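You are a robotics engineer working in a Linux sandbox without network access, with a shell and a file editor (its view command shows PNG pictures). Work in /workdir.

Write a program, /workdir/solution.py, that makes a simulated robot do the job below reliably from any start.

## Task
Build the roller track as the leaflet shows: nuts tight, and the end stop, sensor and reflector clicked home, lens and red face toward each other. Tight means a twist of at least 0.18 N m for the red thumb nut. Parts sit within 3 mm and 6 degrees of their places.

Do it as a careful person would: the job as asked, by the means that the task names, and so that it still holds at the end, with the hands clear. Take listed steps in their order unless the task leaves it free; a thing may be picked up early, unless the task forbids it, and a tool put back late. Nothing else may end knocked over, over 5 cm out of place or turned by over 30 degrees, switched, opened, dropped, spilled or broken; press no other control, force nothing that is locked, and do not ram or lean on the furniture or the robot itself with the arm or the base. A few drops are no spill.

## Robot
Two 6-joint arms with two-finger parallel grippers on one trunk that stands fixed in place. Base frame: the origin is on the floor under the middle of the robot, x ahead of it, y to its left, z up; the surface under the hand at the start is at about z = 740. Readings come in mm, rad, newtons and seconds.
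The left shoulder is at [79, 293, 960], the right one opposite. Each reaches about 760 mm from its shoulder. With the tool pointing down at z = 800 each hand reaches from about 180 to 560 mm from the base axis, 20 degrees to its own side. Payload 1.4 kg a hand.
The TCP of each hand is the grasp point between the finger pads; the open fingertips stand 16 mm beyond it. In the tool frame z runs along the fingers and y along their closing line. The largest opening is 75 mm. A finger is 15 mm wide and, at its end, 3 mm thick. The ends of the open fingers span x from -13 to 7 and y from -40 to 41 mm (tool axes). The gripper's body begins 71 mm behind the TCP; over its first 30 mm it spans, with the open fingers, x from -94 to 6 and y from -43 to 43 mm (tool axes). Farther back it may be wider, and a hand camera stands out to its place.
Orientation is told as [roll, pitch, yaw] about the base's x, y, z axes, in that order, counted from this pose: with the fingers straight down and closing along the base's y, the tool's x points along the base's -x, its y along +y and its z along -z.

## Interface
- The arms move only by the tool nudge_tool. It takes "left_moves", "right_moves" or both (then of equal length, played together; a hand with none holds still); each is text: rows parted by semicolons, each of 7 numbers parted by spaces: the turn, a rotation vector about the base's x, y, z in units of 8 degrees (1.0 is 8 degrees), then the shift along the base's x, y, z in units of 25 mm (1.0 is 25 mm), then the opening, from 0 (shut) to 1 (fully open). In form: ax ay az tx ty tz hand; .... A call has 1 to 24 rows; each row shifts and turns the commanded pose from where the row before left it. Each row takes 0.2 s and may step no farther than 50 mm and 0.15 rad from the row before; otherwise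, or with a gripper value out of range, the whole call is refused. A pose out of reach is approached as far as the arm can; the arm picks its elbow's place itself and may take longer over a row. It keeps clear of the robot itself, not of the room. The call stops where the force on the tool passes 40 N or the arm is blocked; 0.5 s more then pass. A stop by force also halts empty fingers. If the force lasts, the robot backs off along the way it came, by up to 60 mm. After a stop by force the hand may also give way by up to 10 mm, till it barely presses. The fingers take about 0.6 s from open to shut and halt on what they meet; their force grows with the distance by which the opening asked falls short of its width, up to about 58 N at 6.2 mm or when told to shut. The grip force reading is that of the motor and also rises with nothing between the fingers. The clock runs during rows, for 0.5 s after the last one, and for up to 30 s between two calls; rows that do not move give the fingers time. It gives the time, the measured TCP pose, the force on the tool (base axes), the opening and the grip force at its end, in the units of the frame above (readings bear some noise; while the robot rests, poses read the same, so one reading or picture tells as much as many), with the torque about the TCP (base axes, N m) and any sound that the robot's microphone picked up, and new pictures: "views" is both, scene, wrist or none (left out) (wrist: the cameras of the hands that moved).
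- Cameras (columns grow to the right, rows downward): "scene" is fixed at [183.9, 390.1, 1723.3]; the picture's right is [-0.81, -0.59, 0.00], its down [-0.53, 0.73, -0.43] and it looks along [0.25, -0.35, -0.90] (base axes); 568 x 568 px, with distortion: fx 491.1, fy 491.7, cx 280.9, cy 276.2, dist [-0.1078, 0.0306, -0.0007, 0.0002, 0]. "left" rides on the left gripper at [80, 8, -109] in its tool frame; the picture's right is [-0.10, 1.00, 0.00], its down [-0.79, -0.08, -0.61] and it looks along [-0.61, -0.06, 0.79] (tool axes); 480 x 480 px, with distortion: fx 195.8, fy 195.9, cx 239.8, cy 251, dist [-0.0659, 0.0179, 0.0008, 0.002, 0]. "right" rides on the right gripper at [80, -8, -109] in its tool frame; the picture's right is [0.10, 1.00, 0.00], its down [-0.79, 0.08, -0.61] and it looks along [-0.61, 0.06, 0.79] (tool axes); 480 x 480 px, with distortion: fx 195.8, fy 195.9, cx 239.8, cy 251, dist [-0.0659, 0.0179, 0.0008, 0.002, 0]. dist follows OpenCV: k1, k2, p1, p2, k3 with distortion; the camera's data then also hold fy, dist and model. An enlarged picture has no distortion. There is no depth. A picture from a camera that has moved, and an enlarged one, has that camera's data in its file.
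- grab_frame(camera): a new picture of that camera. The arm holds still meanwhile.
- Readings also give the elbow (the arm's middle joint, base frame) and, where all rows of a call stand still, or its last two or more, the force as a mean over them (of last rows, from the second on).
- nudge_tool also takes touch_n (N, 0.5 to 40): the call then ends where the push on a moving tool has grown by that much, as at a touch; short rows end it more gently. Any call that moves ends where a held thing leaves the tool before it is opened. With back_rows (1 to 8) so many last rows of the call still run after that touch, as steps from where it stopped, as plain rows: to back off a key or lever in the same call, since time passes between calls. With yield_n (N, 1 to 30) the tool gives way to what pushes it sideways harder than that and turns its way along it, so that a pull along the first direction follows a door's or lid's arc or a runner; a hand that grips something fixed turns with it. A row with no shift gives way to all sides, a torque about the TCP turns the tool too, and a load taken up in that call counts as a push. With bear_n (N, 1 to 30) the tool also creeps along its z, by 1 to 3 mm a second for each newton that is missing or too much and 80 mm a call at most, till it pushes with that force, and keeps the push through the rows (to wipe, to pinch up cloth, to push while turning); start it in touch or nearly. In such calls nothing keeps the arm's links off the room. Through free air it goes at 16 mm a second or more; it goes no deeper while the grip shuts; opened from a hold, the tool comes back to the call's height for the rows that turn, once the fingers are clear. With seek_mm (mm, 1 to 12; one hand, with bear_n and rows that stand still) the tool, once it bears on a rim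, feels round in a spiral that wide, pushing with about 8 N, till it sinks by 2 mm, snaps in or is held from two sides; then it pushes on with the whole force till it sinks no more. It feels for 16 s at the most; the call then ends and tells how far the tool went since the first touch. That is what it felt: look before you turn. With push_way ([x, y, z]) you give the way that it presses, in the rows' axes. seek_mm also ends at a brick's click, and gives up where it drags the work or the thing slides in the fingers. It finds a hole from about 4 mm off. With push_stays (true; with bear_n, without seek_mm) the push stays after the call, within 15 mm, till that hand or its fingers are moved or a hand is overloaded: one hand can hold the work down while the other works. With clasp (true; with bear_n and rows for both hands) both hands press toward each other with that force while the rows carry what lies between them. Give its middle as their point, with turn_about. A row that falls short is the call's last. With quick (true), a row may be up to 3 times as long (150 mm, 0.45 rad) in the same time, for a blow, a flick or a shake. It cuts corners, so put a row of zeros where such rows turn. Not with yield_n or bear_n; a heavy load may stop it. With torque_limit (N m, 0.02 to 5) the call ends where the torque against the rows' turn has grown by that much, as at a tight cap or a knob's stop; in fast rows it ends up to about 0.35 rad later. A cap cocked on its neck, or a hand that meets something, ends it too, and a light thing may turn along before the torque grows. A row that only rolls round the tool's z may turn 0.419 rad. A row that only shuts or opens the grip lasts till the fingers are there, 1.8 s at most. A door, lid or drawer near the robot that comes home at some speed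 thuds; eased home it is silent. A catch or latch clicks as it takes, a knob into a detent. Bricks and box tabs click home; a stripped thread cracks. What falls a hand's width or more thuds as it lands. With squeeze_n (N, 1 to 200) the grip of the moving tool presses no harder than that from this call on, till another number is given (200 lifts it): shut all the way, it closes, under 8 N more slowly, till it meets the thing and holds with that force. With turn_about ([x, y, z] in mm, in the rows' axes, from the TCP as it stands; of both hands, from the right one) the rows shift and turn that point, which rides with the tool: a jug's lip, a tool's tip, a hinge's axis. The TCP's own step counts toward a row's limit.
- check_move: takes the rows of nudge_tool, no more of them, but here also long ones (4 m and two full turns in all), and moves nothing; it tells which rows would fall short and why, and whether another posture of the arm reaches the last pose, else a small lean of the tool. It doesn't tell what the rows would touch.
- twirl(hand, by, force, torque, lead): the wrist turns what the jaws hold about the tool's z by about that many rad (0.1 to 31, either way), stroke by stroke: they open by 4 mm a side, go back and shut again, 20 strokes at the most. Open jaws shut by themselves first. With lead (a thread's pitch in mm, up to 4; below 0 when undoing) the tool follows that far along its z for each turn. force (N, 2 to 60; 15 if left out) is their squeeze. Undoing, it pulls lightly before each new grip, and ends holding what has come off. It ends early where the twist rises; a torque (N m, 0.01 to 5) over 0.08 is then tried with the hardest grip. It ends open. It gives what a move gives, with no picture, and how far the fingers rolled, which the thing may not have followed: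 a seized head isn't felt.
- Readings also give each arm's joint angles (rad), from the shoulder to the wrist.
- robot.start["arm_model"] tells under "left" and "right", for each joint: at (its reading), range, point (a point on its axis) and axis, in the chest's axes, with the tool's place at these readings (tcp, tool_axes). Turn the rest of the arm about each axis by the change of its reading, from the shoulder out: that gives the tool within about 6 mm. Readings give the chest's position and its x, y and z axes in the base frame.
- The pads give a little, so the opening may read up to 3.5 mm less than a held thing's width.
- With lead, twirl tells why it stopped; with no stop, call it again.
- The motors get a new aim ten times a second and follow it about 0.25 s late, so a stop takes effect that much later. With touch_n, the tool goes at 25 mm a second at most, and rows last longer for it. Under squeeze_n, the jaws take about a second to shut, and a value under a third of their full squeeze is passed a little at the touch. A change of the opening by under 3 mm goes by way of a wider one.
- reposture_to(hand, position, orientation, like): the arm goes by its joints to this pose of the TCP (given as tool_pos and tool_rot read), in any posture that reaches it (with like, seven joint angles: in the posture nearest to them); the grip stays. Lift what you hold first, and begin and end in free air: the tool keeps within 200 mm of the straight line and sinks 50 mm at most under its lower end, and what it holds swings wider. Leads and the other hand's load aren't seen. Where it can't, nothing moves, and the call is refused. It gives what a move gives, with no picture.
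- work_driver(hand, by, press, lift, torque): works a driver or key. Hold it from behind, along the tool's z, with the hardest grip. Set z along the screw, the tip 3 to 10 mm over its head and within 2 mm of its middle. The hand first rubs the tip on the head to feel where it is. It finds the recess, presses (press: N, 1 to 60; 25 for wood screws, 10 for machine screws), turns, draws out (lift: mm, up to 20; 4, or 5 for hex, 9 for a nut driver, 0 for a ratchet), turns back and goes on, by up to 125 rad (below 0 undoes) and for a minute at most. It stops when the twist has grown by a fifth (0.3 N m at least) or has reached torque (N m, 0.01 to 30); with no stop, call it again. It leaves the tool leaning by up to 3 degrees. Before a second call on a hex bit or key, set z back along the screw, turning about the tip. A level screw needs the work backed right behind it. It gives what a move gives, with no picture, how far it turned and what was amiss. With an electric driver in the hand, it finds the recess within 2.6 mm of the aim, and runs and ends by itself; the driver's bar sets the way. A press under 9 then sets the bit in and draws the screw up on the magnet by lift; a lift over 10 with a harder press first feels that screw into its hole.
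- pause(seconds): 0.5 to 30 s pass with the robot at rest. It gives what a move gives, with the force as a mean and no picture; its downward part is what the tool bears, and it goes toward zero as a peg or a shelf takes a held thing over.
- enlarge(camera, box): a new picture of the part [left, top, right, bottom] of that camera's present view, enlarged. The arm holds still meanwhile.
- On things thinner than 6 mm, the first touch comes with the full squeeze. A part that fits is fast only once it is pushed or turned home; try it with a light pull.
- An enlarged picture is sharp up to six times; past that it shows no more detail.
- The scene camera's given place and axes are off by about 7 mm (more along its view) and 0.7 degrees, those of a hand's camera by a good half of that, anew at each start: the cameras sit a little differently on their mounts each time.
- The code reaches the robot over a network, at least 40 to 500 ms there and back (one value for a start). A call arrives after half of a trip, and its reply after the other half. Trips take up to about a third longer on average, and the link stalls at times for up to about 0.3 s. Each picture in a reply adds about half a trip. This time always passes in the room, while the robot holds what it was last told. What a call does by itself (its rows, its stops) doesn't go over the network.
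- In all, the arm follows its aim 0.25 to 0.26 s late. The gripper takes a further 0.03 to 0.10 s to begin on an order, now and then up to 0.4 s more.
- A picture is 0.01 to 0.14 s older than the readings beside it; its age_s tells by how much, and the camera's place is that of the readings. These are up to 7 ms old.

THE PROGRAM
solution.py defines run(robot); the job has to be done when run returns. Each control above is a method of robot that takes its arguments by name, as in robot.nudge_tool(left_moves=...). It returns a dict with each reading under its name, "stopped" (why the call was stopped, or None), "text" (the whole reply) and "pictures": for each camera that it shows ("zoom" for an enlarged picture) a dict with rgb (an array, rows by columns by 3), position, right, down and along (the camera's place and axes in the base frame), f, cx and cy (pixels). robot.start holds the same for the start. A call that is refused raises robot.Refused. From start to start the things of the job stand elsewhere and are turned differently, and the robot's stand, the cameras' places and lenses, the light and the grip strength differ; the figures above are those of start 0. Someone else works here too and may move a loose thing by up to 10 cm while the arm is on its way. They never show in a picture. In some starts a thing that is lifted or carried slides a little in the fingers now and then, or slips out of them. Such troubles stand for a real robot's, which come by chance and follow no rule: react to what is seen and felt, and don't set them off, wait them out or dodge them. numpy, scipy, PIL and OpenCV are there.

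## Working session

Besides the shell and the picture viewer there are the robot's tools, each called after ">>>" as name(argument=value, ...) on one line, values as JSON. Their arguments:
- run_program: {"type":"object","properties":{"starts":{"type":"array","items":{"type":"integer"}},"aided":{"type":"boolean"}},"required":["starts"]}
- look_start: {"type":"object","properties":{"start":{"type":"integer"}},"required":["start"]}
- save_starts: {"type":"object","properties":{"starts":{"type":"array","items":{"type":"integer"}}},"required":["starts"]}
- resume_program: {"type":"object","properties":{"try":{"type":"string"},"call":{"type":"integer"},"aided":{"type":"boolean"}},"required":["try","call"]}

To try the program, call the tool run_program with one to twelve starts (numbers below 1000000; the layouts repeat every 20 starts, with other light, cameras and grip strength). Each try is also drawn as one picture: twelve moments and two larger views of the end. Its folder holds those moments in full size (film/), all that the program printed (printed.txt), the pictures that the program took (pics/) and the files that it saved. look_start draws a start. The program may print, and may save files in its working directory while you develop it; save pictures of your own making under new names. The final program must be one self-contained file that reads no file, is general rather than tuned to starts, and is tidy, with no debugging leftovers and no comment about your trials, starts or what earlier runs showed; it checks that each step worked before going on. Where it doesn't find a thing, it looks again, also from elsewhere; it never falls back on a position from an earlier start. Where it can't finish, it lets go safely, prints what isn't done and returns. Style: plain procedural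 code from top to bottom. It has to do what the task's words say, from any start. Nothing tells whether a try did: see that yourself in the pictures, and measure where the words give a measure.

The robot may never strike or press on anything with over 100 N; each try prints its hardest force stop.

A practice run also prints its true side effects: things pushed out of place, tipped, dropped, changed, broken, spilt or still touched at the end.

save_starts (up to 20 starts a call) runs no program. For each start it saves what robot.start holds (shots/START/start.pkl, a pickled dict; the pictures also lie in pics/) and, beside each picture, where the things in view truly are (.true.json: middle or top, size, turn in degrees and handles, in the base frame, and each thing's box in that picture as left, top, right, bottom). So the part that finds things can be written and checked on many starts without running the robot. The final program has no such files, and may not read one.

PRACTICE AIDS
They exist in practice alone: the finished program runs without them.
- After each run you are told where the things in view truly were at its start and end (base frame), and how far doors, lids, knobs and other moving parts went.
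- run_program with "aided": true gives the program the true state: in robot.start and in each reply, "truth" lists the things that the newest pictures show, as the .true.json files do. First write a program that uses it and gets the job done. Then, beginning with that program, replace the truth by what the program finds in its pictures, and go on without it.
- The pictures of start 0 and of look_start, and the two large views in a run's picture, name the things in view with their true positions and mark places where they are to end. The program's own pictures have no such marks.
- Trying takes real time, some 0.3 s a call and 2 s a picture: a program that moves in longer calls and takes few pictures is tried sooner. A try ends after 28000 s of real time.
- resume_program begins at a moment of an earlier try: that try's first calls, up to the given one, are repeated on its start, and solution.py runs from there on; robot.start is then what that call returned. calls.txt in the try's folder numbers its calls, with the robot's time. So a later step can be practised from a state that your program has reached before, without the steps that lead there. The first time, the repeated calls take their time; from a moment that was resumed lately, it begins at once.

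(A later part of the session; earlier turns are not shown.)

```bash
cd /workdir && cat src/h_plan.py
```

```text
# ---------------------------------------------------------------- planning grips and places

def clearance(model, points):
    """About the least distance from the points to a model; below zero inside it."""
    least = 1e3
    for solid in model['solids']:
        near = points[((points - solid['centre']) ** 2).sum(1) < (solid['reach'] + 45) ** 2]
        if len(near) and 'planes' in solid:
            least = min(least, (near @ solid['planes'][:, :3].T + solid['planes'][:, 3]).max(1).min())
        elif len(near):
            along = (near - solid['centre']) @ solid['axis']
            out = np.linalg.norm(near - solid['centre'] - along[:, None] * solid['axis'], axis=1)
            least = min(least, np.maximum(np.abs(along) - solid['half'], out - solid['radius']).min())
    return least


def room(model, T, but=()):
    """How near a model at the pose T comes to each thing round it."""
    points, gaps = apply(T, model['points'][::4]), {}
    for name in things():
        if name not in but:
            pose, shape = where(name), frames[name]['model']
            theirs = apply(pose, shape['points'][::4])
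            if np.all(theirs.min(0) < points.max(0) + 45) and np.all(theirs.max(0) > points.min(0) - 45):
                gaps[name] = min(clearance(shape, apply(inverse(pose), points)), clearance(model, apply(inverse(T), theirs)))
    return gaps


def hand_room(T, opening, but, lift=90):
    """How near the hand comes to each thing on its way down to the tool pose T."""
    model = gripper_model(opening)
    gaps = {'table': apply(T, model['points'])[:, 2].min() - where('table')[2, 3]}
    for height in np.arange(0, lift + 1, 30):
        for name, distance in room(model, out_of(T, height), but).items():
            gaps[name] = min(distance, gaps.get(name, 1e3))
    return gaps


def make_grip(point, turn, pitch, back, width, final=False, cost=0.0, spare=6):
    """A way to hold a thing at a point of it, which lies by back beyond the TCP."""
    pose = shift(*point) @ rot_z(turn) @ rot_y(-pitch) @ TOOL_DOWN @ shift(0, 0, -back)
    return {'taken': pose, 'held': pose, 'pitch': pitch, 'width': width, 'opening': width + 2 * spare,
            'loose': width + 2 * spare, 'final': final, 'cost': cost + (pitch / 50) ** 2}


def bar_grips(height, back, offset):
    """Across a rail or strip; the final ones leave a hole in sight of the hand's camera."""
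    grips = [make_grip((-offset * way, 0, height), 90 - 90 * way, pitch, back, 16, True) for way in (1, -1) for pitch in range(0, 41, 10)]
    return grips + [make_grip((x, 0, height), turn, pitch, back, 16, cost=0.5 + abs(x) / 40)
                    for x in (0, 30, -30, 60, -60) for turn in (0, 180) for pitch in (0, 15, 30, 40, 50)]


def tooth_grips(teeth, pitches, back=13, cost=1.0):
    """With the fingers in the notches on both sides of a rail's tooth."""
    return [make_grip((x, 0, 32), turn, pitch, back, 25.8, cost=cost + abs(x) / 40, spare=1.3)
            for x in teeth for turn in both(90) for pitch in pitches]


def rail_grips():
    """Rails that are too far to take across are fetched by a tooth, the farthest by its near half."""
    teeth = NOTCHES[1:] - 16
    return bar_grips(22, 6, 30) + tooth_grips(teeth, (*range(0, 61, 5), 63, 66)) + tooth_grips(teeth, (64, 67, 70), 18, 3)


def strip_grips():
    """A strip that is just too far is taken with the hand leaning a little; it turns flat to the pads."""
    grips = bar_grips(8, 12, 48)
    bases = [grip for grip in grips if grip['final'] and grip['pitch'] <= 20]
    bases += [make_grip((x, 0, 8), turn, pitch, 12, 16, cost=2) for x in (0, 90, -90) for turn in (0, 180) for pitch in (0, 15)]
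    for grip, lean in product(bases, (-13, -7, 7, 13)):
        held = shift(0, 0, abs(lean) / 9) @ grip['held']
        grips.append({**grip, 'held': held, 'taken': shift(0, 0, 8) @ rot_x(lean) @ shift(0, 0, -8) @ held, 'opening': 25,
                      'cost': grip['cost'] + abs(lean) / 4})
    return grips


def nut_grips():
    return [make_grip((0, 0, 9.5), turn, pitch, 11, 25.4, pitch <= 30) for turn in range(0, 360, 15) for pitch in (0, 15, 30, 40, 47, 52)]


def roller_grips():
    """A roller is round, so the hand may lean aside by more when it sets it down than when it takes it."""
    grips = [make_grip((0, 0, 0), turn, pitch, back, 18, True, (back - 7) / 3, 3.5)
             for turn in (0, 180) for pitch in (0, 10, 20, 30) for back in (7, 11)]
    return [{**grip, 'taken': rot_x(before) @ grip['held'], 'held': rot_x(after) @ grip['held'], 'loose': 22.5,
             'cost': grip['cost'] + (before / 25) ** 2 + (after / 30) ** 2}
            for grip in grips for before in (0, 15, -15) for after in range(-30, 31, 10)]


def post_grips(point, widths, skews=(0,)):
    """Round the head of a standing thing, whose widths across the ways of closing are given; it turns flat to the pads."""
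    grips = [make_grip(point, turn, pitch, 6, width, pitch <= 30, spare=7) for turn, width in widths.items()
             for pitch in (0, 10, 20, 30, 45, 55, 65, 72)]
    return [{**grip, 'taken': rot_z(skew) @ grip['held'], 'opening': grip['opening'] + abs(skew) / 4, 'cost': grip['cost'] + abs(skew) / 10}
            for grip in grips for skew in skews]


GRIPS = {'rail': rail_grips(), 'strip': strip_grips(), 'nut': nut_grips(), 'steel': roller_grips(), 'orange': roller_grips(),
         'sensor': post_grips((0, 0, 66), {0: 20, 180: 20, 90: 22.8, -90: 22.8}, (0, 15, -15, 30, -30)),
         'reflector': post_grips((0.5, 0, 68), {0: 22.8, 180: 22.8, 90: 10.7, -90: 10.7}),
         'stop': post_grips((0, 0, 48), {0: 8, 180: 8})}


def side_grips(middle, back, width, spare):
    """Across a rail or strip that lies on its side; middle is the height of its middle when upright."""
    grips = [make_grip((x, 0, 1), turn, pitch, back, width, cost=abs(x) / 40, spare=spare)
             for x in (16, -16, 48, -48) for turn in (0, 180) for pitch in (0, 15, 30, 40)]
    return [{**grip, 'taken': T @ grip['taken'], 'held': T @ grip['held']}
            for grip in grips for T in (shift(0, 0, middle) @ rot_x(roll) for roll in both(90))]


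def slant_grips(point, widths, pitches, backs):
    """From the side or from below, and only as deep as the table allows."""
    return [{**make_grip(point, turn, pitch, back, width), 'cost': back / 4 - 2}
            for turn, width in widths.items() for pitch in pitches for back in backs]


# For things that have fallen over: further grips, tilts from which they drop upright, and tilts halfway to upright.
SLANTS = [sign * pitch for sign in (1, -1) for pitch in (42, 50, 58, 66, 78, 90, 105)]
ODD_GRIPS = {'rail': tooth_grips((-48, -16, 16, 48), (-55, -50, -45, -40, -30, -15, 55, 60, 66), 14) + side_grips(17, 11, 34, 6),
             'strip': side_grips(6, 13, 12, 3), 'steel': [], 'orange': [],
             'nut': slant_grips((0, 0, 9), {90: 25.4, -90: 25.4}, range(-180, 180, 6), (11, 14.5)),
             'sensor': slant_grips((0, 0, 66), {0: 20, 180: 20, 90: 22.8, -90: 22.8}, SLANTS, (11,)),
             'reflector': slant_grips((0.5, 0, 68), {0: 22.8, 180: 22.8, 90: 10.7, -90: 10.7}, SLANTS, (11, 15.5)),
             'stop': slant_grips((0, 0, 46), {90: 50, -90: 50}, SLANTS, (11, 16.5)) + slant_grips((0, 0, 46), {0: 8, 180: 8}, SLANTS, (8,))}
ODD_GRIPS['rail'] += [{**grip, 'taken': T @ grip['taken'], 'held': T @ grip['held']}
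                      for grip in bar_grips(22, 6, 30) for T in [shift(0, 0, RAIL_HEIGHT) @ rot_x(180)] if not grip['final']]
ODD_GRIPS['nut'] += [{**grip, 'taken': rot_z(turn) @ grip['held']}
                     for grip in ODD_GRIPS['nut'] if 130 < abs(grip['pitch']) < 145 for turn in range(20, 180, 20)]
LEANING = {'rail': 12, 'strip': 38, 'nut': 20}
HALFWAY = {'rail': (90, 125), 'strip': (90,), 'nut': (98,), 'stop': (90,), 'sensor': (90,), 'reflector': (90,)}
RAKE_GRIPS = [make_grip((-100 * way, 0, 8), 90 - 90 * way, pitch, 12, 16) for way in (1, -1) for pitch in range(10, 51, 5)]


def hand_height(tools, opening):
    """How high the hand's lowest corner is over the table, at a tool pose or each of a stack."""
    corners = np.vstack([solid['corners'] for solid in gripper_model(opening)['solids']])
    return (tools[..., 2, :3] @ corners.T).min(-1) + tools[..., 2, 3] - where('table')[2, 3]


def hold_costs(hand, poses, grips, how, lift=25):
    """For each pose of a thing and each grip, how awkward it is to have the thing 'taken' or 'held' there and above."""
    tools = np.array(poses)[:, None] @ np.array([grip[how] for grip in grips])
    costs = np.maximum(strain(hand, tools), strain(hand, shift(0, 0, lift) @ tools)) + [grip['cost'] / 2 for grip in grips]
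    for k, grip in enumerate(grips):
        costs[hand_height(tools[:, k], grip['opening' if how == 'taken' else 'loose']) <= 0.5, k] = np.inf
    return costs


def holdable(name, pose, grip, how):
    return min(hand_room(pose @ grip[how], grip['opening' if how == 'taken' else 'loose'], [name]).values()) > 0.5


def holds(name, poses, grips, how, lift, most):
    """Ways to hold a thing at any of these poses, as (cost, hand, grip): the best first, and at most so many of a pitch."""
    options = []
    for hand in HANDS:
        costs = hold_costs(hand, poses, grips, how, lift)
        options += [(costs[:, k].min(), hand, grip, poses[costs[:, k].argmin()]) for k, grip in enumerate(grips)]
    found = []
    for cost, hand, grip, pose in sorted(options, key=lambda option: option[0]):
        alike = sum(option[1] == hand and option[2]['pitch'] == grip['pitch'] for option in found)
        if cost < np.inf and alike < most and holdable(name, pose, grip, how):
            found.append((cost, hand, grip))
    return found


def blocking(name, grips):
    """The loose things that are in the way of the best grip on a thing."""
    costs = np.min([hold_costs(hand, [where(name)], grips, 'taken')[0] for hand in HANDS], axis=0)
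    for k in np.argsort(costs)[:np.isfinite(costs).sum()]:
        met = [thing for thing, distance in hand_room(where(name) @ grips[k]['taken'], grips[k]['opening'], [name]).items() if distance <= 0.5]
        if met and movable(met):
            return met
    return []


def has_fallen(name):
    return kind_of(name) not in ROLLERS and bool(where(name)[2, 2] < 0.9)


def final_grips(name):
    return [grip for grip in GRIPS[kind_of(name)] if grip['final']]


def direct_plan(name, endings, pose, limit=np.inf):
    """The hand and grip that take a thing from this pose straight to one of the endings, or None."""
    firsts = np.array([hold_costs(hand, [pose], [grip], 'taken')[0, 0] for _, hand, grip in endings])
    for k in np.argsort(firsts + [2 * ending[0] for ending in endings]):
        if firsts[k] < limit and holdable(name, pose, endings[k][2], 'taken'):
            return endings[k][1:]
    return None


def lowest_of(name, pose):
    return apply(pose, MODELS[kind_of(name)]['points'])[:, 2].min()


def aloft(name, pose):
    """Whether a thing at this pose is up on the plate or on what is built there."""
    return lowest_of(name, pose) > where('table')[2, 3] + 6


def on_plate(name):
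    return np.all(np.abs(apply(relative(name, 'plate'), frames[name]['model']['points'])[:, :2]) < (165, 103), axis=1).any()


def resting(name, tilts):
    """A thing's poses on the table with these tilts to either side; upright if there are none."""
    axes = (rot_x, rot_y) if name in ('sensor', 'reflector') else (rot_x,)
    poses = [axis(sign * tilt) for tilt in tilts for axis in axes for sign in (1, -1)] or [np.eye(4)]
    return [shift(0, 0, where('table')[2, 3] - lowest_of(name, pose) + 2 * (0.1 < abs(pose[2, 2]) < 0.99)) @ pose for pose in poses]


def spots(name, tilts):
    """Poses in which a thing might be set down: upright, or else with one of these tilts."""
    turns, rests = range(0, 360, 15), resting(name, tilts)
    poses = [shift(x, y) @ T for T in [rot_z(turn) @ rest for turn in turns for rest in rests]
             for x in range(310, 680, 20) for y in range(-560, 561, 10 * len(rests) + 10)]
    if kind_of(name) == 'rail':
        poses += [where('plate') @ shift(-5, y, PLATE_TOP - where('table')[2, 3]) @ rot_z(turn) @ rest
                  for y in (0, 15, -15, -30) for turn in (0, 180) for rest in rests]
    strips = [thing for thing in session['fitted'] if kind_of(thing) == 'strip']
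    if kind_of(name) == 'nut' and len(strips) == 2 and not has_fallen(name):
        poses += [where(strip) @ shift(x, 0, STRIP_HEIGHT) @ rot_z(turn) for strip in strips for x in range(-80, 81, 20) for turn in turns]
    return np.array(poses)


def free_spot(name, pose, keep_out):
    """Whether a thing can lie at this pose, well clear of others and of the spaces keep_out."""
    model = frames[name]['model']
    if any(clearance(space, apply(pose, model['points'][::4])) < 30 for space in keep_out):
        return False
    if aloft(name, pose):
        return min(room(model, shift(0, 0, 20) @ pose, [name]).values(), default=1e3) > 12
    return on_the_table(apply(pose, model['points'][::4]), 20).all() and min(room(model, pose, [name]).values(), default=1e3) > 22


def best_spot(name, beginnings, endings, keep_out=(), tilts=()):
    """The hand, grip and spot to set a thing down with one of the beginnings, so that one of the endings, if any, can take it up."""
    poses, tested = spots(name, tilts), {}
    firsts, seconds = (np.array([cost + hold_costs(hand, poses, [grip], how)[:, 0] for cost, hand, grip in options] or [np.zeros(len(poses))])
                       for options, how in ((beginnings, 'held'), (endings, 'taken')))
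    totals = firsts.min(0) + seconds.min(0) + np.linalg.norm(poses[:, :3, 3] - where(name)[:3, 3], axis=1) / 400
    for k in np.argsort(totals)[:np.isfinite(totals).sum()]:
        key = (*poses[k, :3, 3], 0 if kind_of(name) == 'nut' else round(yaw_of(poses[k])) % 180, *poses[k, :2, 2].round(1))
        if key not in tested:
            tested[key] = free_spot(name, poses[k], keep_out)
        _, hand, grip = beginnings[firsts[:, k].argmin()]
        if tested[key] and holdable(name, poses[k], grip, 'held'):
            if not endings or holdable(name, poses[k], endings[seconds[:, k].argmin()][2], 'taken'):
                return hand, grip, poses[k]
    return None


def any_grip(grips):
    return [(0, hand, grip) for hand in HANDS for grip in grips]


def parking(name, beginnings, endings=(), keep_out=()):
    """A hand, grip and spot for a thing: where the endings can take it, or else upright anywhere, or else nearer to upright."""
    kind, anywhere = kind_of(name), any_grip(final_grips(name))
    plan = endings and best_spot(name, beginnings, endings, keep_out) or best_spot(name, beginnings, anywhere, keep_out)
    if plan or not has_fallen(name):
        return plan
    leaning = [LEANING[kind]] if kind in LEANING else []
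    righting = [grip for grip in ODD_GRIPS[kind] if np.array_equal(grip['taken'], grip['held'])
                and hand_height(np.array(resting(name, leaning)) @ grip['held'], grip['loose']).max() > 2]
    return (leaning and best_spot(name, beginnings, (), keep_out, leaning)
            or best_spot(name, beginnings, any_grip(righting), keep_out, HALFWAY[kind][:1])
            or where(name)[2, 2] < -0.5 and best_spot(name, beginnings, (), keep_out, HALFWAY[kind][-1:]))


def lookouts(hand, tool, bodies, targets):
    """Poses of the other hand from which its camera sees the targets across the view of this hand's camera, the best first."""
    eyes, poses = camera_poses(other(hand), targets.mean(0), (22, 28, 34, 42, 50, 62), (280, 330, 380, 440))
    scores = 0
    for target in targets:
        shown = [cast_rays(unit(eyes - point), [(model, shift(*-point) @ T) for model, T in bodies])[3] < 0
                 for point in target + np.array([(0, 0, -8), (0, 0, -4), (15, 0, 0), (-15, 0, 0), (0, 15, 0), (0, -15, 0)])]
        across = np.linalg.norm(np.cross(unit(eyes - target), unit(apply(tool, (80, 0, -109)) - target)), axis=1)
        scores = scores + np.sqrt(np.mean(shown, axis=0) * 300 / np.linalg.norm(eyes - target, axis=1)) * across / len(targets)
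    return poses[np.argsort(0.08 * strain(other(hand), poses) - scores)]


def swept(name, goal, margin=0):
    """A model, in the base frame, of the space that a thing passes through as it slides to the pose goal."""
    model, points = new_model(), frames[name]['model']['points']
    model['points'] = np.vstack([apply(T, points) for T in (where(name), goal)])
    outline = model['points'][ConvexHull(model['points'][:, :2]).vertices, :2]
    outline += margin * unit(outline - outline.mean(0))
    add_hull(model, [(x, y, TABLE + z) for x, y in outline for z in (-20, 100)], GREY)
    return model


def movable(names):
    return all(name in LOOSE and name not in session['fitted'] for name in names)


def hindering(tool, name):
    """What shut fingertips at a thing would meet besides it."""
    return [thing for thing, distance in hand_room(tool, 0, [name], 30).items() if distance < (0.5 if thing == 'table' else 4)]


def drag_plans(name):
    """Ways to draw a far strip or rail nearer with shut fingertips, the best first, as (hand, tool pose, way).

    It is hooked from behind; an upright rail is pressed on its top, and has to go aslant lest it tips."""
    pose, plans = where(name), []
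    points = apply(pose, frames[name]['model']['points'])
    middle = (points.min(0) + points.max(0)) / 2
    for hand in HANDS:
        inward, across = toward_shoulder(hand, pose), unit(np.cross(UP, pose[:3, 0]))
        across *= np.sign(across @ inward)
        ways, back, tip = [across], across, middle - (np.ptp(points @ across) / 2 + 5) * across
        if kind_of(name) == 'rail' and not has_fallen(name):
            ways, back, tip = [unit(across + 1.7 * sign * pose[:3, 0]) for sign in (1, -1)], inward, apply(pose, (12, 0, RAIL_HEIGHT + 2)) - 4 * across
        for roll in both(90):
            tools = [tool_pose(tip, np.degrees(np.arctan2(-back[1], -back[0])), pitch, roll) @ shift(0, 0, -16) for pitch in range(8, 72, 3)]
            costs = strain(hand, np.array(tools)) + (np.arange(8, 72, 3) / 50) ** 2
            usable = [k for k in np.nonzero(costs < np.inf)[0][:7] if movable(hindering(tools[k], name))]
            for k in {*usable[:1], *sorted(usable, key=lambda k: costs[k])[:1]}:
                plans += [(costs[k] - 2 * way @ inward, hand, tools[k], way) for way in ways]
    return [plan[1:] for plan in sorted(plans, key=lambda plan: plan[0])]


def too_far(nut):
    return not has_fallen(nut) and min(hold_costs(hand, [where(nut)], GRIPS['nut'], 'taken').min() for hand in HANDS) > 2.3


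def rake_plans(name, stick):
    """Ways to draw a far nut nearer with the end of a strip, the best first.

    Each is a cost, a hand, its grip, the strip's pose, the stroke, and the things that are in the way."""
    plans, found = [], []
    for hand, heading, side, grip, length in product(HANDS, range(0, 360, 6), (1, -1), RAKE_GRIPS, (45, 80)):
        far_end = -np.sign(grip['held'][0, 3])
        pose = shift(*where(name)[:3, 3]) @ rot_z(heading) @ shift(-108 * far_end, -27 * side, 3)
        stroke = length * side * pose[:3, 1]
        gain = stroke @ toward_shoulder(hand, where(name))
        if gain > 0.45 * length and reach_of(hand, (pose @ grip['held'])[:3, 3]) < 700:
            cost = hold_costs(hand, [pose, shift(*stroke) @ pose], [grip], 'held').max()
            plans += [(cost - gain / 20, hand, grip, pose, stroke)] * bool(cost < np.inf)
    for cost, hand, grip, pose, stroke in sorted(plans, key=lambda plan: plan[0]):
        gaps = [room(MODELS['strip'], shift(*k * stroke) @ pose, [name, stick]) for k in (0, 0.5, 1)]
        gaps += [hand_room(shift(*k * stroke) @ pose @ grip['held'], 16, [stick], 0) for k in (0, 1)]
        gaps += [{thing: distance - 15 for thing, distance in room(MODELS['nut'], shift(*stroke) @ where(name), [name, stick]).items()}]
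        met = sorted({thing for near in gaps for thing, distance in near.items() if distance < 5 and thing != 'table'})
        if movable(met) and not any(kind_of(thing) == 'nut' and too_far(thing) for thing in met):
            found.append((cost + 5 * len(met), hand, grip, pose, stroke, met))
    return sorted(found, key=lambda plan: plan[0])
```

```bash
cd /workdir && cat src/i_handle.py src/j_bring.py
```

```text
# ---------------------------------------------------------------- taking up and setting down

WEIGHTS = {'rail': 1.6, 'steel': 2.0, 'orange': 0.5, 'strip': 0.6, 'nut': 0.1, 'sensor': 0.2, 'reflector': 0.2, 'stop': 0.3}


def look(hand, *names):
    """Measures things with a hand's camera.  Tells whether the last one is as expected (None if out of sight)."""
    view = snap(hand)
    return [measure(view, name) for name in names][-1]


def landmarks():
    return ['plate'] + [name for name in session['fitted'] if kind_of(name) in ('rail', 'strip')]


def check_place(hand, name):
    """Makes sure that a thing, or at least the stand that it is in, is where it was."""
    stand, view, here = frames[name]['parent'], snap(hand), where(hand)
    stands = stand != 'table' and measure(view, stand)
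    if not measure(view, name, slacks=() if stands else (4, 10)) and not stands:
        if find_again(name if stand == 'table' else stand):
            raise Trouble(f'the {name} had moved')
        travel(hand, here)


def make_out(name):
    """Finds which way the sensor's lens or the reflector's red face looks, if that is not known yet."""
    if name not in ('sensor', 'reflector') or name in session['faced'] or has_fallen(name):
        return
    hand, poses = viewpoints(apply(where(name), (0, 0, 66)), 3)
    turns, scores, loosely = np.arange(0, 360, 30), np.zeros(12), (2, 2, 1, 0.01, 0.01, 0.15)
    for pose in poses:
        travel(hand, pose)
        check_place(hand, name)
        view, start, parent = zoom(hand, name), frames[name]['pose'], frames[name]['parent']
        for k, turn in enumerate(turns):
            put(name, parent, start @ rot_z(turn), loosely)
            fit = try_fit(view, name)
            scores[k] += likeness(view, frames[name]['model'], fit['pose'], YELLOW if name == 'sensor' else RED) + 0.2 * fit['share']
        note('facing', name, scores)
        put(name, parent, start @ rot_z(turns[scores.argmax()]), loosely)
        measure(view, name)
        scores = np.roll(scores, -scores.argmax())
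        if scores[0] > 0.12 + max(0.5, *scores[3:10]):
            break
    session['faced'].add(name)


def fingertips(T):
    return apply(T, [(x, 0, 16) for x in (-5.3, 5.7)])


def carry(hand, name):
    """From now on the hand holds this thing, or none."""
    arms[hand].update(holds=name, weight=WEIGHTS[kind_of(name)] if name else 0.0, loaded=True)


def take_up(hand, name, grip):
    """Takes a thing up and measures how it sits in the fingers."""
    def goal(height):
        return out_of(where(name) @ grip['taken'], height)

    over = apply(where(name), frames[name]['model']['points'])[:, 2].max() + 5 - fingertips(goal(0))[:, 2].min()
    leeway = (grip['opening'] - grip['width']) / 2
    note('take', hand, name, {k: v for k, v in grip.items() if k not in ('taken', 'held')}, where(name)[:3, 3], strain(hand, goal(0)))
    travel(hand, raised(hand, goal(over), 35), grip['opening'])
    check_place(hand, name)
    slide(hand, goal(over))
    check_place(hand, name)
    settle(hand, goal(over), [(0, 0, 12)], max(0.9, leeway / 3))
    slide(hand, goal(0), 8)
    settle(hand, goal(0), [(0, 0, 12)], 1.5, upright=1, tries=3)
    note('miss', name, gap(inverse(goal(0)) @ where(hand), np.eye(4)))
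    set_fingers({hand: 0}, squeeze_n=200)
    note('width', name, arms[hand]['width'])
    if abs(arms[hand]['width'] - grip['width'] + 0.7) > (2.4 if grip['final'] else 4.2):
        set_fingers({hand: grip['opening']})
        slide(hand, raised(hand, goal(over), 20))
        frames[name]['model'] = None
        find_again(name)
        raise Trouble(f'the fingers missed the {name}')
    in_stand = frames[name]['parent'] != 'table'
    arms[hand].update(grip=grip, origin=(frames[name]['parent'], frames[name]['pose']))
    tie(name, hand)
    frames[name]['pose'] = inverse(grip['held']) @ grip['taken'] @ frames[name]['pose']
    confine(name, inverse(grip['held']), (1, 0, 1, 0, 1, 0))
    doubt(name, (0.4, 0.3, 0.4, 0.012, 0.015, 0.008))
    carry(hand, name)
    if in_stand:
        slide(hand, shift(0, 0, 14) @ where(hand), 5)
    slide(hand, raised(hand, where(hand), 25), 8)
    look_at_held(hand)


def look_at_held(hand, *others):
    """Measures other things and then the held thing, which may have slid."""
    name, view = arms[hand]['holds'], snap(hand)
    for thing in others:
        measure(view, thing)
    doubt(name, 0.15 * SLIDING)
    measure(view, name, slacks=() if kind_of(name) == 'steel' else (4, 10))    # reflections would mislead a wide search
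    note('held', name, relative(name, hand))


def post_lookout(hand, pose, points):
    """Brings the other hand to where it can watch points of the held thing as that comes to this pose."""
    lookout, tool, model = other(hand), tool_for(hand, pose), frames[arms[hand]['holds']]['model']
    taken = np.vstack([skeleton(hand, joints_for(hand, T)) for T in (tool, where(hand), raised(hand, tool, 60))]
                      + [apply(pose, model['points'][::40])])
    for goal in lookouts(hand, tool, arm_bodies(hand, joints_for(hand, tool)) + [(model, shift(0, 0, 4) @ pose)], apply(pose, points)):
        way = np.linspace(true_joints(lookout), joints_for(lookout, goal), 5)[1:]
        if min(distance_matrix(skeleton(lookout, q), taken).min() for q in way) > 145:
            note('lookout', lookout, goal[:3, 3], apply(goal, (80, 0, -109)) - apply(pose, points).mean(0))
            follow({lookout: route(lookout, goal)})
            look(lookout, *landmarks())
            return


def look_across(hand, name):
    """Measures a thing on the plate, enlarged, with the other hand's camera."""
    view = zoom(other(hand), name)
    return view and [measure(view, thing) for thing in landmarks() + [name]][-1]


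def inspect(hand):
    """Measures the held thing against the plate with both hands' cameras."""
    look_at_held(hand, *landmarks())
    look_across(hand, arms[hand]['holds'])


def tool_for(hand, pose, height=0):
    """The tool's pose that has the held thing so high over this pose."""
    return shift(0, 0, height) @ pose @ inverse(relative(arms[hand]['holds'], hand))


def let_go(hand, parent):
    name = arms[hand]['holds']
    carry(hand, None)
    relax([hand])
    tie(name, parent)
    set_fingers({hand: arms[hand]['grip']['loose']})
    doubt(name, (1, 1, 1, 0.01, 0.01, 0.01))
    clear = out_of(where(hand), 20)
    follow({hand: line(hand, where(hand), clear) + line(hand, clear, raised(hand, clear, 25))}, 10)


def set_down(hand, pose):
    name = arms[hand]['holds']
    note('park', name, pose[:3, 3], yaw_of(pose), pose[2, :3])
    place = inverse(where('plate')) @ pose
    travel(hand, raised(hand, tool_for(hand, pose), 30))
    look_at_held(hand, *landmarks())
    if aloft(name, pose):
        line_up(hand, place, [(0, 0, 0)], 5, 1.8)
        pose = where('plate') @ place
    else:
        slide(hand, tool_for(hand, pose, 5))
    for depth in (0, 6, 12):
        slide(hand, tool_for(hand, pose, -depth), 4, force=-2 * UP)
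        note('landed', name, gap(where(name), pose))
        if where(name)[2, 3] > pose[2, 3] - depth - 4:
            break
    let_go(hand, 'table')
    lay(name, inverse(where('table')) @ pose)
    if has_fallen(name):
        frames[name]['model'] = None
    if has_fallen(name) or not look(hand, name):
        find_again(name)


def park(hand):
    """Sets down what a hand holds, wherever there is room."""
    plan = parking(arms[hand]['holds'], [(0, hand, arms[hand]['grip'])])
    if not plan:
        raise Trouble(f"there is no room for the {arms[hand]['holds']}")
    set_down(hand, plan[2])


def empty_hands():
    for hand in HANDS:
        if arms[hand]['holds']:
            park(hand)


def misses(name, place, points):
    """How far points of a thing are from where they belong, in the plate's axes."""
    return apply(relative(name, 'plate'), points) - apply(place, points)


def line_up(hand, place, points, height, tolerance):
    """Holds the thing so high over its place on the plate that the points are over theirs."""
    name = arms[hand]['holds']
    for _ in range(4):
        goal = tool_for(hand, where('plate') @ place, height)
        if np.linalg.norm(gap(goal, where(hand))[:3]) > 6:
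            slide(hand, goal)
        settle(hand, goal, apply(relative(name, hand), points), tolerance, tries=3)
        inspect(hand)
        miss = misses(name, place, points) - height * UP
        note('line', name, height, miss)
        if np.linalg.norm(miss * (1, 1, 0.3), axis=1).max() < 1.3 * tolerance:
            return


def drag(hand, name, tool, way, length):
    """Draws a thing a stroke nearer, with the shut fingertips or a held strip behind it, or the fingertips on top of it."""
    touch, stick = inverse(where(name)) @ tool, arms[hand]['holds']
    note('drag', hand, name, where(name)[:3, 3], way, length, np.degrees(np.arccos(-tool[2, 2])), strain(hand, tool))

    def goal(height):
        return shift(0, 0, height) @ where(name) @ touch

    travel(hand, raised(hand, goal(0), 45), 0)
    check_place(hand, name)
    slide(hand, goal(16))
    check_place(hand, name)
    settle(hand, goal(16), [(0, 0, 16)] + ([apply(inverse(tool), where(name)[:3, 3])] if stick else []), 1.8)
    force = -UP * (0.2 if stick else 5 if fingertips(tool)[:, 2].min() > TABLE + 25 else 0.5 + 2 * (tool[2, 2] > -0.75))
    slide(hand, goal(0), 5, force)
    note('touch', name, gap(where(hand), goal(0)), arms[hand]['force'])
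    slide(hand, shift(*length * way) @ goal(0), 7, force - 0.4 * force[2] * way)
    moved = (where(hand) - goal(0))[:3, 3] @ way - 5
    relax([hand])
    slide(hand, raised(hand, where(hand), 40))
    lay(name, shift(*moved * way) @ frames[name]['pose'])
    doubt(name, (5, 5, 0, 0, 0, 0.05))
    if not look(hand, name):
        find_again(name)
    note('dragged', name, moved, where(name)[:3, 3], yaw_of(where(name)))


# ---------------------------------------------------------------- bringing things within reach

STUDS = [(x, y) for x in both(STUD_X) for y in (STUD_Y, -STUD_Y)]
STUD_REACH, PLATE_FARTHEST = 510.0, 445.0
EASY = 1.6


def in_the_way(name, goal):
    """The things that a thing would meet on its way over the table to the pose goal."""
    before = room(frames[name]['model'], where(name), [name])
    return [thing for thing, distance in room(swept(name, goal), np.eye(4), [name]).items()
            if distance < min(14, before.get(thing, 1e3) - 1)]


def draw_nearer(name, endings, keep_out):
    """One step toward drawing a far strip or rail in: a stroke, or clearing its way.  Tells whether there was any."""
    @lru_cache
    def far_enough(*way):
        return next((k for k in (20, 40, 60) if direct_plan(name, endings, shift(*(k - 8) * np.array(way)) @ where(name), EASY)), 80)

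    for clearing, (hand, tool, way) in product((False, True), drag_plans(name)):
        enough = far_enough(*way)
        for length in [k for k in range(enough, 19, -20) if strain(hand, shift(*k * way) @ tool) < np.inf]:
            obstacles = in_the_way(name, shift(*length * way) @ where(name))
            obstacles += [thing for k in (0, length / 2, length + 5) for thing in hindering(shift(*k * way) @ tool, name)]
            if not obstacles and (clearing or length >= min(enough, 40)):
                drag(hand, name, tool, way, length)
                return True
            if clearing and movable(obstacles):
                move_on(obstacles[0], (), [swept(name, shift(*200 * way) @ where(name)), *keep_out])
                return True
    return False


def move_on(name, endings, keep_out=()):
    """Brings a thing a step nearer to where one of the endings can take it up, and out of the spaces keep_out."""
    make_out(name)
    kind, fallen = kind_of(name), has_fallen(name)
    grips = GRIPS[kind] + ODD_GRIPS[kind] * fallen
    beginnings = holds(name, [where(name)], grips, 'taken', 20, 2 + 2 * fallen)
    far = not beginnings or (beginnings[0][0] > EASY + 0.5 and kind == 'strip' and not fallen)
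    if far and kind in ('strip', 'rail') and len(keep_out) < 4 and draw_nearer(name, endings or any_grip(final_grips(name)), keep_out):
        return
    plan = beginnings and parking(name, beginnings, endings, keep_out)
    if plan:
        hand, grip, spot = plan
        take_up(hand, name, grip)
        set_down(hand, spot)
        return
    in_front = blocking(name, grips) if len(keep_out) < 4 else []
    if not in_front:
        raise Trouble(f'there is no way to fetch the {name}')
    move_on(in_front[0], (), [swept(name, shift(-150, 0, 0) @ where(name), 40), *keep_out])


def fetch(name, endings):
    """Takes a thing up with one of the endings; returns the hand."""
    for _, hand, grip in endings:
        if arms[hand]['holds'] == name and np.allclose(grip['held'], arms[hand]['grip']['held']):
            return hand
    empty_hands()
    for _ in range(12):
        make_out(name)
        plan = direct_plan(name, endings, where(name), EASY)
        if not plan and kind_of(name) == 'strip' and not has_fallen(name) and draw_nearer(name, endings, ()):
            continue
        plan = plan or direct_plan(name, endings, where(name))
        if plan:
            take_up(plan[0], name, plan[1])
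            return plan[0]
        move_on(name, endings)
    raise Trouble(f'the {name} does not come within reach')


def rake(name, stick, plans):
    """Draws a nut that no hand reaches a stroke nearer with a loose strip."""
    hand = fetch(stick, [plan[:3] for plan in plans if not plan[5]])
    for _, side, grip, pose, stroke, met in rake_plans(name, stick):
        if side == hand and not met and np.allclose(grip['held'], arms[hand]['grip']['held']):
            drag(hand, name, tool_for(hand, pose), unit(stroke), np.linalg.norm(stroke))
            return


def gather_nuts():
    """Brings all nuts within reach, while the strips are still loose."""
    for _ in range(14):
        stick = min(things('strip'), key=lambda strip: reach_to(where(strip)[:3, 3]) * (frames[strip]['parent'] not in HANDS))
        options = [(nut, plans) for nut in things('nut') if too_far(nut) for plans in [rake_plans(nut, stick)] if plans]
        if not options:
            break
        nut, plans = min(options, key=lambda option: option[1][0][0])
        if plans[0][5]:
            empty_hands()
            move_on(plans[0][5][0], (), [swept(nut, shift(-150, 0, 0) @ where(nut), 130)])
        else:
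            rake(nut, stick, plans)
    empty_hands()


def plate_goal():
    """The first place on the plate's way toward the robot where the hands reach all of it."""
    for pull in range(0, 260, 5):
        goal = shift(-pull, 0, 0) @ where('plate')
        if goal[0, 3] < PLATE_FARTHEST and max(reach_to(apply(goal, (*stud, 0))) for stud in STUDS) < STUD_REACH:
            break
    return goal


def stud_grip(hand, poses):
    """The tool's pose in the plate's frame that best holds a near stud with the plate at these poses."""
    options = [make_grip((-SIDE[hand] * STUD_X, -STUD_Y, 48), 90, pitch, 6, 6) for pitch in range(0, 50, 5)]
    return options[np.minimum(hold_costs(hand, poses, options, 'taken'), 9).sum(0).argmin()]['taken']


def draw_plate(goal):
    """Draws the plate over the table by its two near studs."""
    start = where('plate')
    way = unit((goal - start)[:3, 3] * (1, 1, 0))
    grips = {hand: stud_grip(hand, [start]) for hand in HANDS}
    for height in (70, 35, 0):
        follow({hand: route(hand, shift(0, 0, height) @ where('plate') @ grips[hand]) for hand in HANDS}, 36 if height > 50 else 12, 26)
        if not all([look(hand, 'plate') for hand in HANDS]):
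            find_again('plate')
            raise Trouble('the plate had moved')
    set_fingers({hand: 0 for hand in HANDS}, squeeze_n=200)
    forces = {hand: 8.0 for hand in HANDS}
    for _ in range(12):
        now = where('plate')
        left = gap(goal, now) * (1, 1, 0, 0, 0, 1)
        note('plate', left, forces)
        if left[:3] @ way < 8:
            break
        aim = nudged(now, left * min(1, 40 / np.linalg.norm(left[:2])))
        held = {hand: relative(hand, 'plate') for hand in HANDS}
        goals = {hand: aim @ stud_grip(hand, [now, aim, shift(*70 * way) @ aim]) for hand in HANDS}
        follow({hand: line(hand, where(hand), goals[hand]) for hand in HANDS}, 6,
               pushes={hand: push_for(hand, forces[hand] * way) for hand in HANDS})
        forces = {hand: np.clip(forces[hand] + 0.12 * (goals[hand] - where(hand))[:3, 3] @ way, 3, 22) for hand in HANDS}
        moved = np.mean([apply(where(hand), (0, 0, 6)) - apply(now @ held[hand], (0, 0, 6)) for hand in HANDS], axis=0)
        lay('plate', shift(*moved[:2]) @ frames['plate']['pose'])
        for hand in HANDS:
            look(hand, 'plate')
    relax(HANDS)
    set_fingers({hand: 26 for hand in HANDS})
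    relax(HANDS)
    follow({hand: line(hand, where(hand), raised(hand, where(hand), 70)) for hand in HANDS}, 12)
    lay('plate', frames['plate']['pose'])
    doubt('plate', (0, 0, 0.4, 0, 0.004, 0))
    for hand in HANDS:
        look(hand, 'plate')


def bring_plate():
    goal = plate_goal()
    for _ in range(12):
        obstacles = [name for name in in_the_way('plate', goal) if name in LOOSE]
        if not obstacles:
            break
        move_on(obstacles[0], (), [swept('plate', goal)])
    if np.linalg.norm(gap(goal, where('plate'))[:2]) > 12:
        draw_plate(goal)
    if np.linalg.norm(gap(plate_goal(), where('plate'))[:2]) > 15:
        raise Trouble('the plate is still too far away')
```

```bash
cd /workdir && grep -n -E "TROUBLE|CHECKPOINT|tighten|stopped|-> [A-Za-z]" runs/035_start61/log.txt | grep -v "> None" | cut -c1-260 | tail -50
```

```text
658: 305  429.5 CHECKPOINT steel 4 held resume at 304
702: 321  443.7 CHECKPOINT steel 4 fitted resume at 320
738: 347  486.6 CHECKPOINT steel 5 held resume at 346
784: 362  499.0 CHECKPOINT steel 5 fitted resume at 360
813: 380  535.6 CHECKPOINT orange 1 held resume at 379
854: 393  548.3 CHECKPOINT orange 1 fitted resume at 392
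885: 412  586.8 CHECKPOINT orange 2 held resume at 411
929: 428  602.9 CHECKPOINT orange 2 fitted resume at 427
972: 456  668.9 CHECKPOINT strip 1 held resume at 455
1029: 477  687.9 CHECKPOINT strip 1 fitted resume at 476
1112: 538  790.5 CHECKPOINT strip 2 held resume at 537
1174: 555  808.3 CHECKPOINT strip 2 fitted resume at 554
1223: 586  880.1 CHECKPOINT nut 4 held resume at 585
1280: 601  892.6 CHECKPOINT nut 4 on resume at 600
1281: 601  892.6 tighten nut 4 left 98.06592774900777 -124.43407225099223
1408: 671 1017.3 CHECKPOINT nut 4 fitted resume at 670
1442: 692 1049.1 CHECKPOINT nut 1 held resume at 691
1519: 714 1075.1 CHECKPOINT nut 1 on resume at 713
1520: 714 1075.1 tighten nut 1 left 92.75565042848324 -129.74434957151675
1661: 794 1209.9 CHECKPOINT nut 1 fitted resume at 793
1691: 811 1240.2 CHECKPOINT nut 2 held resume at 810
1783: 836 1263.4 CHECKPOINT nut 2 on resume at 835
1784: 836 1263.4 tighten nut 2 right 137.8500299532696 -87.1499700467304
1795: 842 1278.1 CALL reposture_to {'hand': 'right', 'position': [523.9985281327324, -34.444853325594714, 827.3472717222614], 'like': [0.5103272716338044, 1.2445786962740848, 0.0, 0.45497012356256467, 1.455337938164168, 1.3020304487480217, -1.9699151744355734]
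1796: 843 1279.8 CALL nudge_tool {'right_moves': 7} -> stopped in row 6 (right hand): the force on the tool passed its limit at 40 N (the readings are from after the stop); the commanded pose is now the measured one | stops so far: 2, the hardest at 40 N / sto
1797: 843 1279.8 TROUBLE the arm did not get there: stopped in row 6 (right hand): the force on the tool passed its limit at 40 N (the readings are from after the stop); the commanded pose is now the measured one 
1803: 846 1283.6 tighten nut 2 right 135.432268174743 -82.067731825257
1813: 850 1289.1 CALL nudge_tool {'right_moves': 8} -> stopped in row 7 (right hand): the force on the tool passed its limit at 40 N (the readings are from after the stop); the commanded pose is now the measured one | stops so far: 3, the hardest at 40 N / sto
1814: 850 1289.1 TROUBLE the arm did not get there: stopped in row 7 (right hand): the force on the tool passed its limit at 40 N (the readings are from after the stop); the commanded pose is now the measured one 
1820: 853 1293.1 tighten nut 2 right 132.9295804970203 -77.07041950297969
1832: 858 1299.7 CALL reposture_to {'hand': 'right', 'position': [532.7086495252094, -41.16804682265733, 828.1208643251317], 'like': [0.49666706285086576, 1.2697350345394565, 0.0, 0.40169178581246284, 1.4575563981700468, 1.3113852116962648, -1.8926662641959007
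1835: 860 1302.3 CALL reposture_to {'hand': 'right', 'position': [532.0564606589154, -38.14199246240413, 837.9739691431809], 'like': [0.5034301511310363, 1.208246029725129, 0.0, 0.4867746717155449, 1.4087794861444214, 1.3139761242369272, -1.8746973212921292], 
1840: 863 1306.5 TROUBLE the fingers missed the nut 2 
1843: 865 1309.4 CALL nudge_tool {'right_moves': 8} -> stopped in row 7 (right hand): the force on the tool passed its limit at 40 N (the readings are from after the stop); the commanded pose is now the measured one | stops so far: 6, the hardest at 40 N / sto
1844: 865 1309.4 TROUBLE the arm did not get there: stopped in row 7 (right hand): the force on the tool passed its limit at 40 N (the readings are from after the stop); the commanded pose is now the measured one 
1850: 868 1313.3 tighten nut 2 right 127.90548052063664 -72.09451947936336
1863: 874 1320.4 CALL nudge_tool {'right_moves': 7} -> stopped in row 1 (right hand): the force on the tool passed its limit at 40 N (the readings are from after the stop); the commanded pose is now the measured one | stops so far: 7, the hardest at 40 N / sto
1864: 874 1320.4 TROUBLE the arm did not get there: stopped in row 1 (right hand): the force on the tool passed its limit at 40 N (the readings are from after the stop); the commanded pose is now the measured one 
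1870: 877 1324.1 tighten nut 2 right 127.9320293037626 -72.0679706962374
1880: 881 1330.5 CALL nudge_tool {'right_moves': 8} -> stopped in row 8 (right hand): the force on the tool passed its limit at 40 N (the readings are from after the stop); the commanded pose is now the measured one | stops so far: 8, the hardest at 40 N / sto
1881: 881 1330.5 TROUBLE the arm did not get there: stopped in row 8 (right hand): the force on the tool passed its limit at 40 N (the readings are from after the stop); the commanded pose is now the measured one 
1884: 883 1333.3 CALL nudge_tool {'right_moves': 7} -> stopped in row 7 (right hand): the force on the tool passed its limit at 40 N (the readings are from after the stop); the commanded pose is now the measured one | stops so far: 9, the hardest at 40 N / sto
1885: 883 1333.3 TROUBLE the arm did not get there: stopped in row 7 (right hand): the force on the tool passed its limit at 40 N (the readings are from after the stop); the commanded pose is now the measured one 
1891: 886 1337.1 tighten nut 2 right 125.42705020134701 -69.57294979865299
1901: 890 1342.8 CALL nudge_tool {'right_moves': 7} -> stopped in row 7 (right hand): the force on the tool passed its limit at 40 N (the readings are from after the stop); the commanded pose is now the measured one | stops so far: 10, the hardest at 40 N / st
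1902: 890 1342.8 TROUBLE the arm did not get there: stopped in row 7 (right hand): the force on the tool passed its limit at 40 N (the readings are from after the stop); the commanded pose is now the measured one 
1905: 892 1345.5 CALL nudge_tool {'right_moves': 7} -> stopped in row 6 (right hand): the force on the tool passed its limit at 40 N (the readings are from after the stop); the commanded pose is now the measured one | stops so far: 11, the hardest at 40 N / st
1906: 892 1345.5 TROUBLE the arm did not get there: stopped in row 6 (right hand): the force on the tool passed its limit at 40 N (the readings are from after the stop); the commanded pose is now the measured one 
1909: 894 1348.5 CALL nudge_tool {'right_moves': 7} -> stopped in row 7 (right hand): the force on the tool passed its limit at 40 N (the readings are from after the stop); the commanded pose is now the measured one | stops so far: 12, the hardest at 40 N / st
1910: 894 1348.5 TROUBLE the arm did not get there: stopped in row 7 (right hand): the force on the tool passed its limit at 40 N (the readings are from after the stop); the commanded pose is now the measured one 
```

```bash
cd /workdir && grep -n -E "TROUBLE|CHECKPOINT|tighten|stopped|-> [A-Za-z]" runs/035_start67/log.txt | grep -v "> None" | cut -c1-260 | tail -50
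```

```text
675: 333  521.2 CHECKPOINT steel 4 held resume at 332
721: 348  534.2 CHECKPOINT steel 4 fitted resume at 346
771: 378  600.9 CHECKPOINT steel 3 held resume at 377
818: 394  616.0 CHECKPOINT steel 3 fitted resume at 392
867: 423  682.5 CHECKPOINT steel 5 held resume at 422
913: 438  695.8 CHECKPOINT steel 5 fitted resume at 436
959: 464  759.4 CHECKPOINT steel 1 held resume at 463
1005: 479  772.3 CHECKPOINT steel 1 fitted resume at 477
1039: 503  813.8 CHECKPOINT orange 2 held resume at 502
1108: 528  835.4 CHECKPOINT orange 2 fitted resume at 527
1160: 563  909.2 CHECKPOINT orange 1 held resume at 562
1215: 582  926.5 CHECKPOINT orange 1 fitted resume at 581
1219: 587  954.6 CALL reposture_to {'hand': 'right', 'position': [644.58289957229, -421.92269133084693, 810.6271753131986], 'like': [-0.25211296867833055, 1.2951109215728467, 0.0, 0.46805676431084786, 1.0538432592376508, 1.663564389528411, 1.3984038503206855],
1239: 599  966.9 CALL nudge_tool {'right_moves': 7} -> stopped in row 7 (right hand): the force on the tool passed its limit at 40 N (the readings are from after the stop); the commanded pose is now the measured one | stops so far: 2, the hardest at 40 N / sto
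1240: 599  966.9 TROUBLE the arm did not get there: stopped in row 7 (right hand): the force on the tool passed its limit at 40 N (the readings are from after the stop); the commanded pose is now the measured one 
1313: 636 1036.7 CALL nudge_tool {'right_moves': 8} -> stopped in row 7 (right hand): the force on the tool passed its limit at 40 N (the readings are from after the stop); the commanded pose is now the measured one | stops so far: 3, the hardest at 40 N / sto
1314: 636 1036.7 TROUBLE the arm did not get there: stopped in row 7 (right hand): the force on the tool passed its limit at 40 N (the readings are from after the stop); the commanded pose is now the measured one 
1317: 638 1039.8 CALL nudge_tool {'right_moves': 7} -> stopped in row 7 (right hand): the force on the tool passed its limit at 40 N (the readings are from after the stop); the commanded pose is now the measured one | stops so far: 4, the hardest at 40 N / sto
1318: 638 1039.8 TROUBLE the arm did not get there: stopped in row 7 (right hand): the force on the tool passed its limit at 40 N (the readings are from after the stop); the commanded pose is now the measured one 
1488: 725 1213.3 CALL nudge_tool {'right_moves': 4} -> stopped in row 4 (right hand): the force on the tool passed its limit at 40 N (the readings are from after the stop); the commanded pose is now the measured one | stops so far: 5, the hardest at 40 N / sto
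1489: 725 1213.3 TROUBLE the arm did not get there: stopped in row 4 (right hand): the force on the tool passed its limit at 40 N (the readings are from after the stop); the commanded pose is now the measured one 
1500: 732 1231.9 CALL nudge_tool {'right_moves': 9} -> stopped in row 6 (right hand): the force on the tool passed its limit at 40 N (the readings are from after the stop); the commanded pose is now the measured one | stops so far: 6, the hardest at 40 N / sto
1501: 732 1231.9 TROUBLE the arm did not get there: stopped in row 6 (right hand): the force on the tool passed its limit at 40 N (the readings are from after the stop); the commanded pose is now the measured one 
1564: 764 1303.1 CALL reposture_to {'hand': 'right', 'position': [653.3774159844437, -430.29592708520966, 763.3487582541272], 'like': [-0.2636184811409751, 1.3974549686800568, 0.0, 0.45482383844722307, 0.9427651171440926, 1.6563310708774612, 1.3786307727905838
2082:1003 1690.3 CHECKPOINT strip 2 held resume at 1002
2175:1030 1716.8 CHECKPOINT strip 2 fitted resume at 1029
2215:1048 1751.9 CHECKPOINT strip 1 held resume at 1047
2269:1061 1765.0 CHECKPOINT strip 1 fitted resume at 1060
2307:1077 1801.0 CHECKPOINT nut 2 held resume at 1076
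2357:1090 1813.9 CHECKPOINT nut 2 on resume at 1089
2358:1090 1813.9 tighten nut 2 right 136.37418999438006 -68.62581000561994
2370:1095 1827.6 CALL nudge_tool {'right_moves': 5} -> stopped in row 5 (right hand): the force on the tool passed its limit at 40 N (the readings are from after the stop); the commanded pose is now the measured one | stops so far: 8, the hardest at 40 N / sto
2371:1095 1827.6 TROUBLE the arm did not get there: stopped in row 5 (right hand): the force on the tool passed its limit at 40 N (the readings are from after the stop); the commanded pose is now the measured one 
2377:1098 1831.4 tighten nut 2 right 131.5782929170376 -63.42170708296239
2387:1102 1836.4 CALL nudge_tool {'right_moves': 9} -> stopped in row 4 (right hand): the force on the tool passed its limit at 40 N (the readings are from after the stop); the commanded pose is now the measured one | stops so far: 9, the hardest at 40 N / sto
2388:1102 1836.4 TROUBLE the arm did not get there: stopped in row 4 (right hand): the force on the tool passed its limit at 40 N (the readings are from after the stop); the commanded pose is now the measured one 
2394:1105 1840.1 tighten nut 2 right 114.013888783298 -45.986111216702
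2407:1111 1847.2 CALL nudge_tool {'right_moves': 4} -> stopped in row 4 (right hand): the force on the tool passed its limit at 40 N (the readings are from after the stop); the commanded pose is now the measured one | stops so far: 10, the hardest at 40 N / st
2408:1111 1847.2 TROUBLE the arm did not get there: stopped in row 4 (right hand): the force on the tool passed its limit at 40 N (the readings are from after the stop); the commanded pose is now the measured one 
2414:1114 1851.0 tighten nut 2 right 113.90218086226056 -46.09781913773944
2430:1121 1859.3 TROUBLE the fingers missed the nut 2 
2436:1124 1863.2 tighten nut 2 right 113.82805525224944 -46.171944747750565
2446:1128 1866.9 CALL nudge_tool {'right_moves': 5} -> stopped in row 3 (right hand): the force on the tool passed its limit at 40 N (the readings are from after the stop); the commanded pose is now the measured one | stops so far: 11, the hardest at 40 N / st
2447:1128 1866.9 TROUBLE the arm did not get there: stopped in row 3 (right hand): the force on the tool passed its limit at 40 N (the readings are from after the stop); the commanded pose is now the measured one 
2450:1130 1870.1 CALL nudge_tool {'right_moves': 7} -> stopped in row 7 (right hand): the force on the tool passed its limit at 40 N (the readings are from after the stop); the commanded pose is now the measured one | stops so far: 12, the hardest at 40 N / st
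2451:1130 1870.1 TROUBLE the arm did not get there: stopped in row 7 (right hand): the force on the tool passed its limit at 40 N (the readings are from after the stop); the commanded pose is now the measured one 
2454:1132 1873.2 CALL nudge_tool {'right_moves': 7} -> stopped in row 7 (right hand): the force on the tool passed its limit at 40 N (the readings are from after the stop); the commanded pose is now the measured one | stops so far: 13, the hardest at 40 N / st
2455:1132 1873.2 TROUBLE the arm did not get there: stopped in row 7 (right hand): the force on the tool passed its limit at 40 N (the readings are from after the stop); the commanded pose is now the measured one 
2456:1132 1873.2 tighten nut 2 right 113.83771791699294 -46.16228208300706
2476:1142 1885.7 TROUBLE the fingers missed the nut 2 
```

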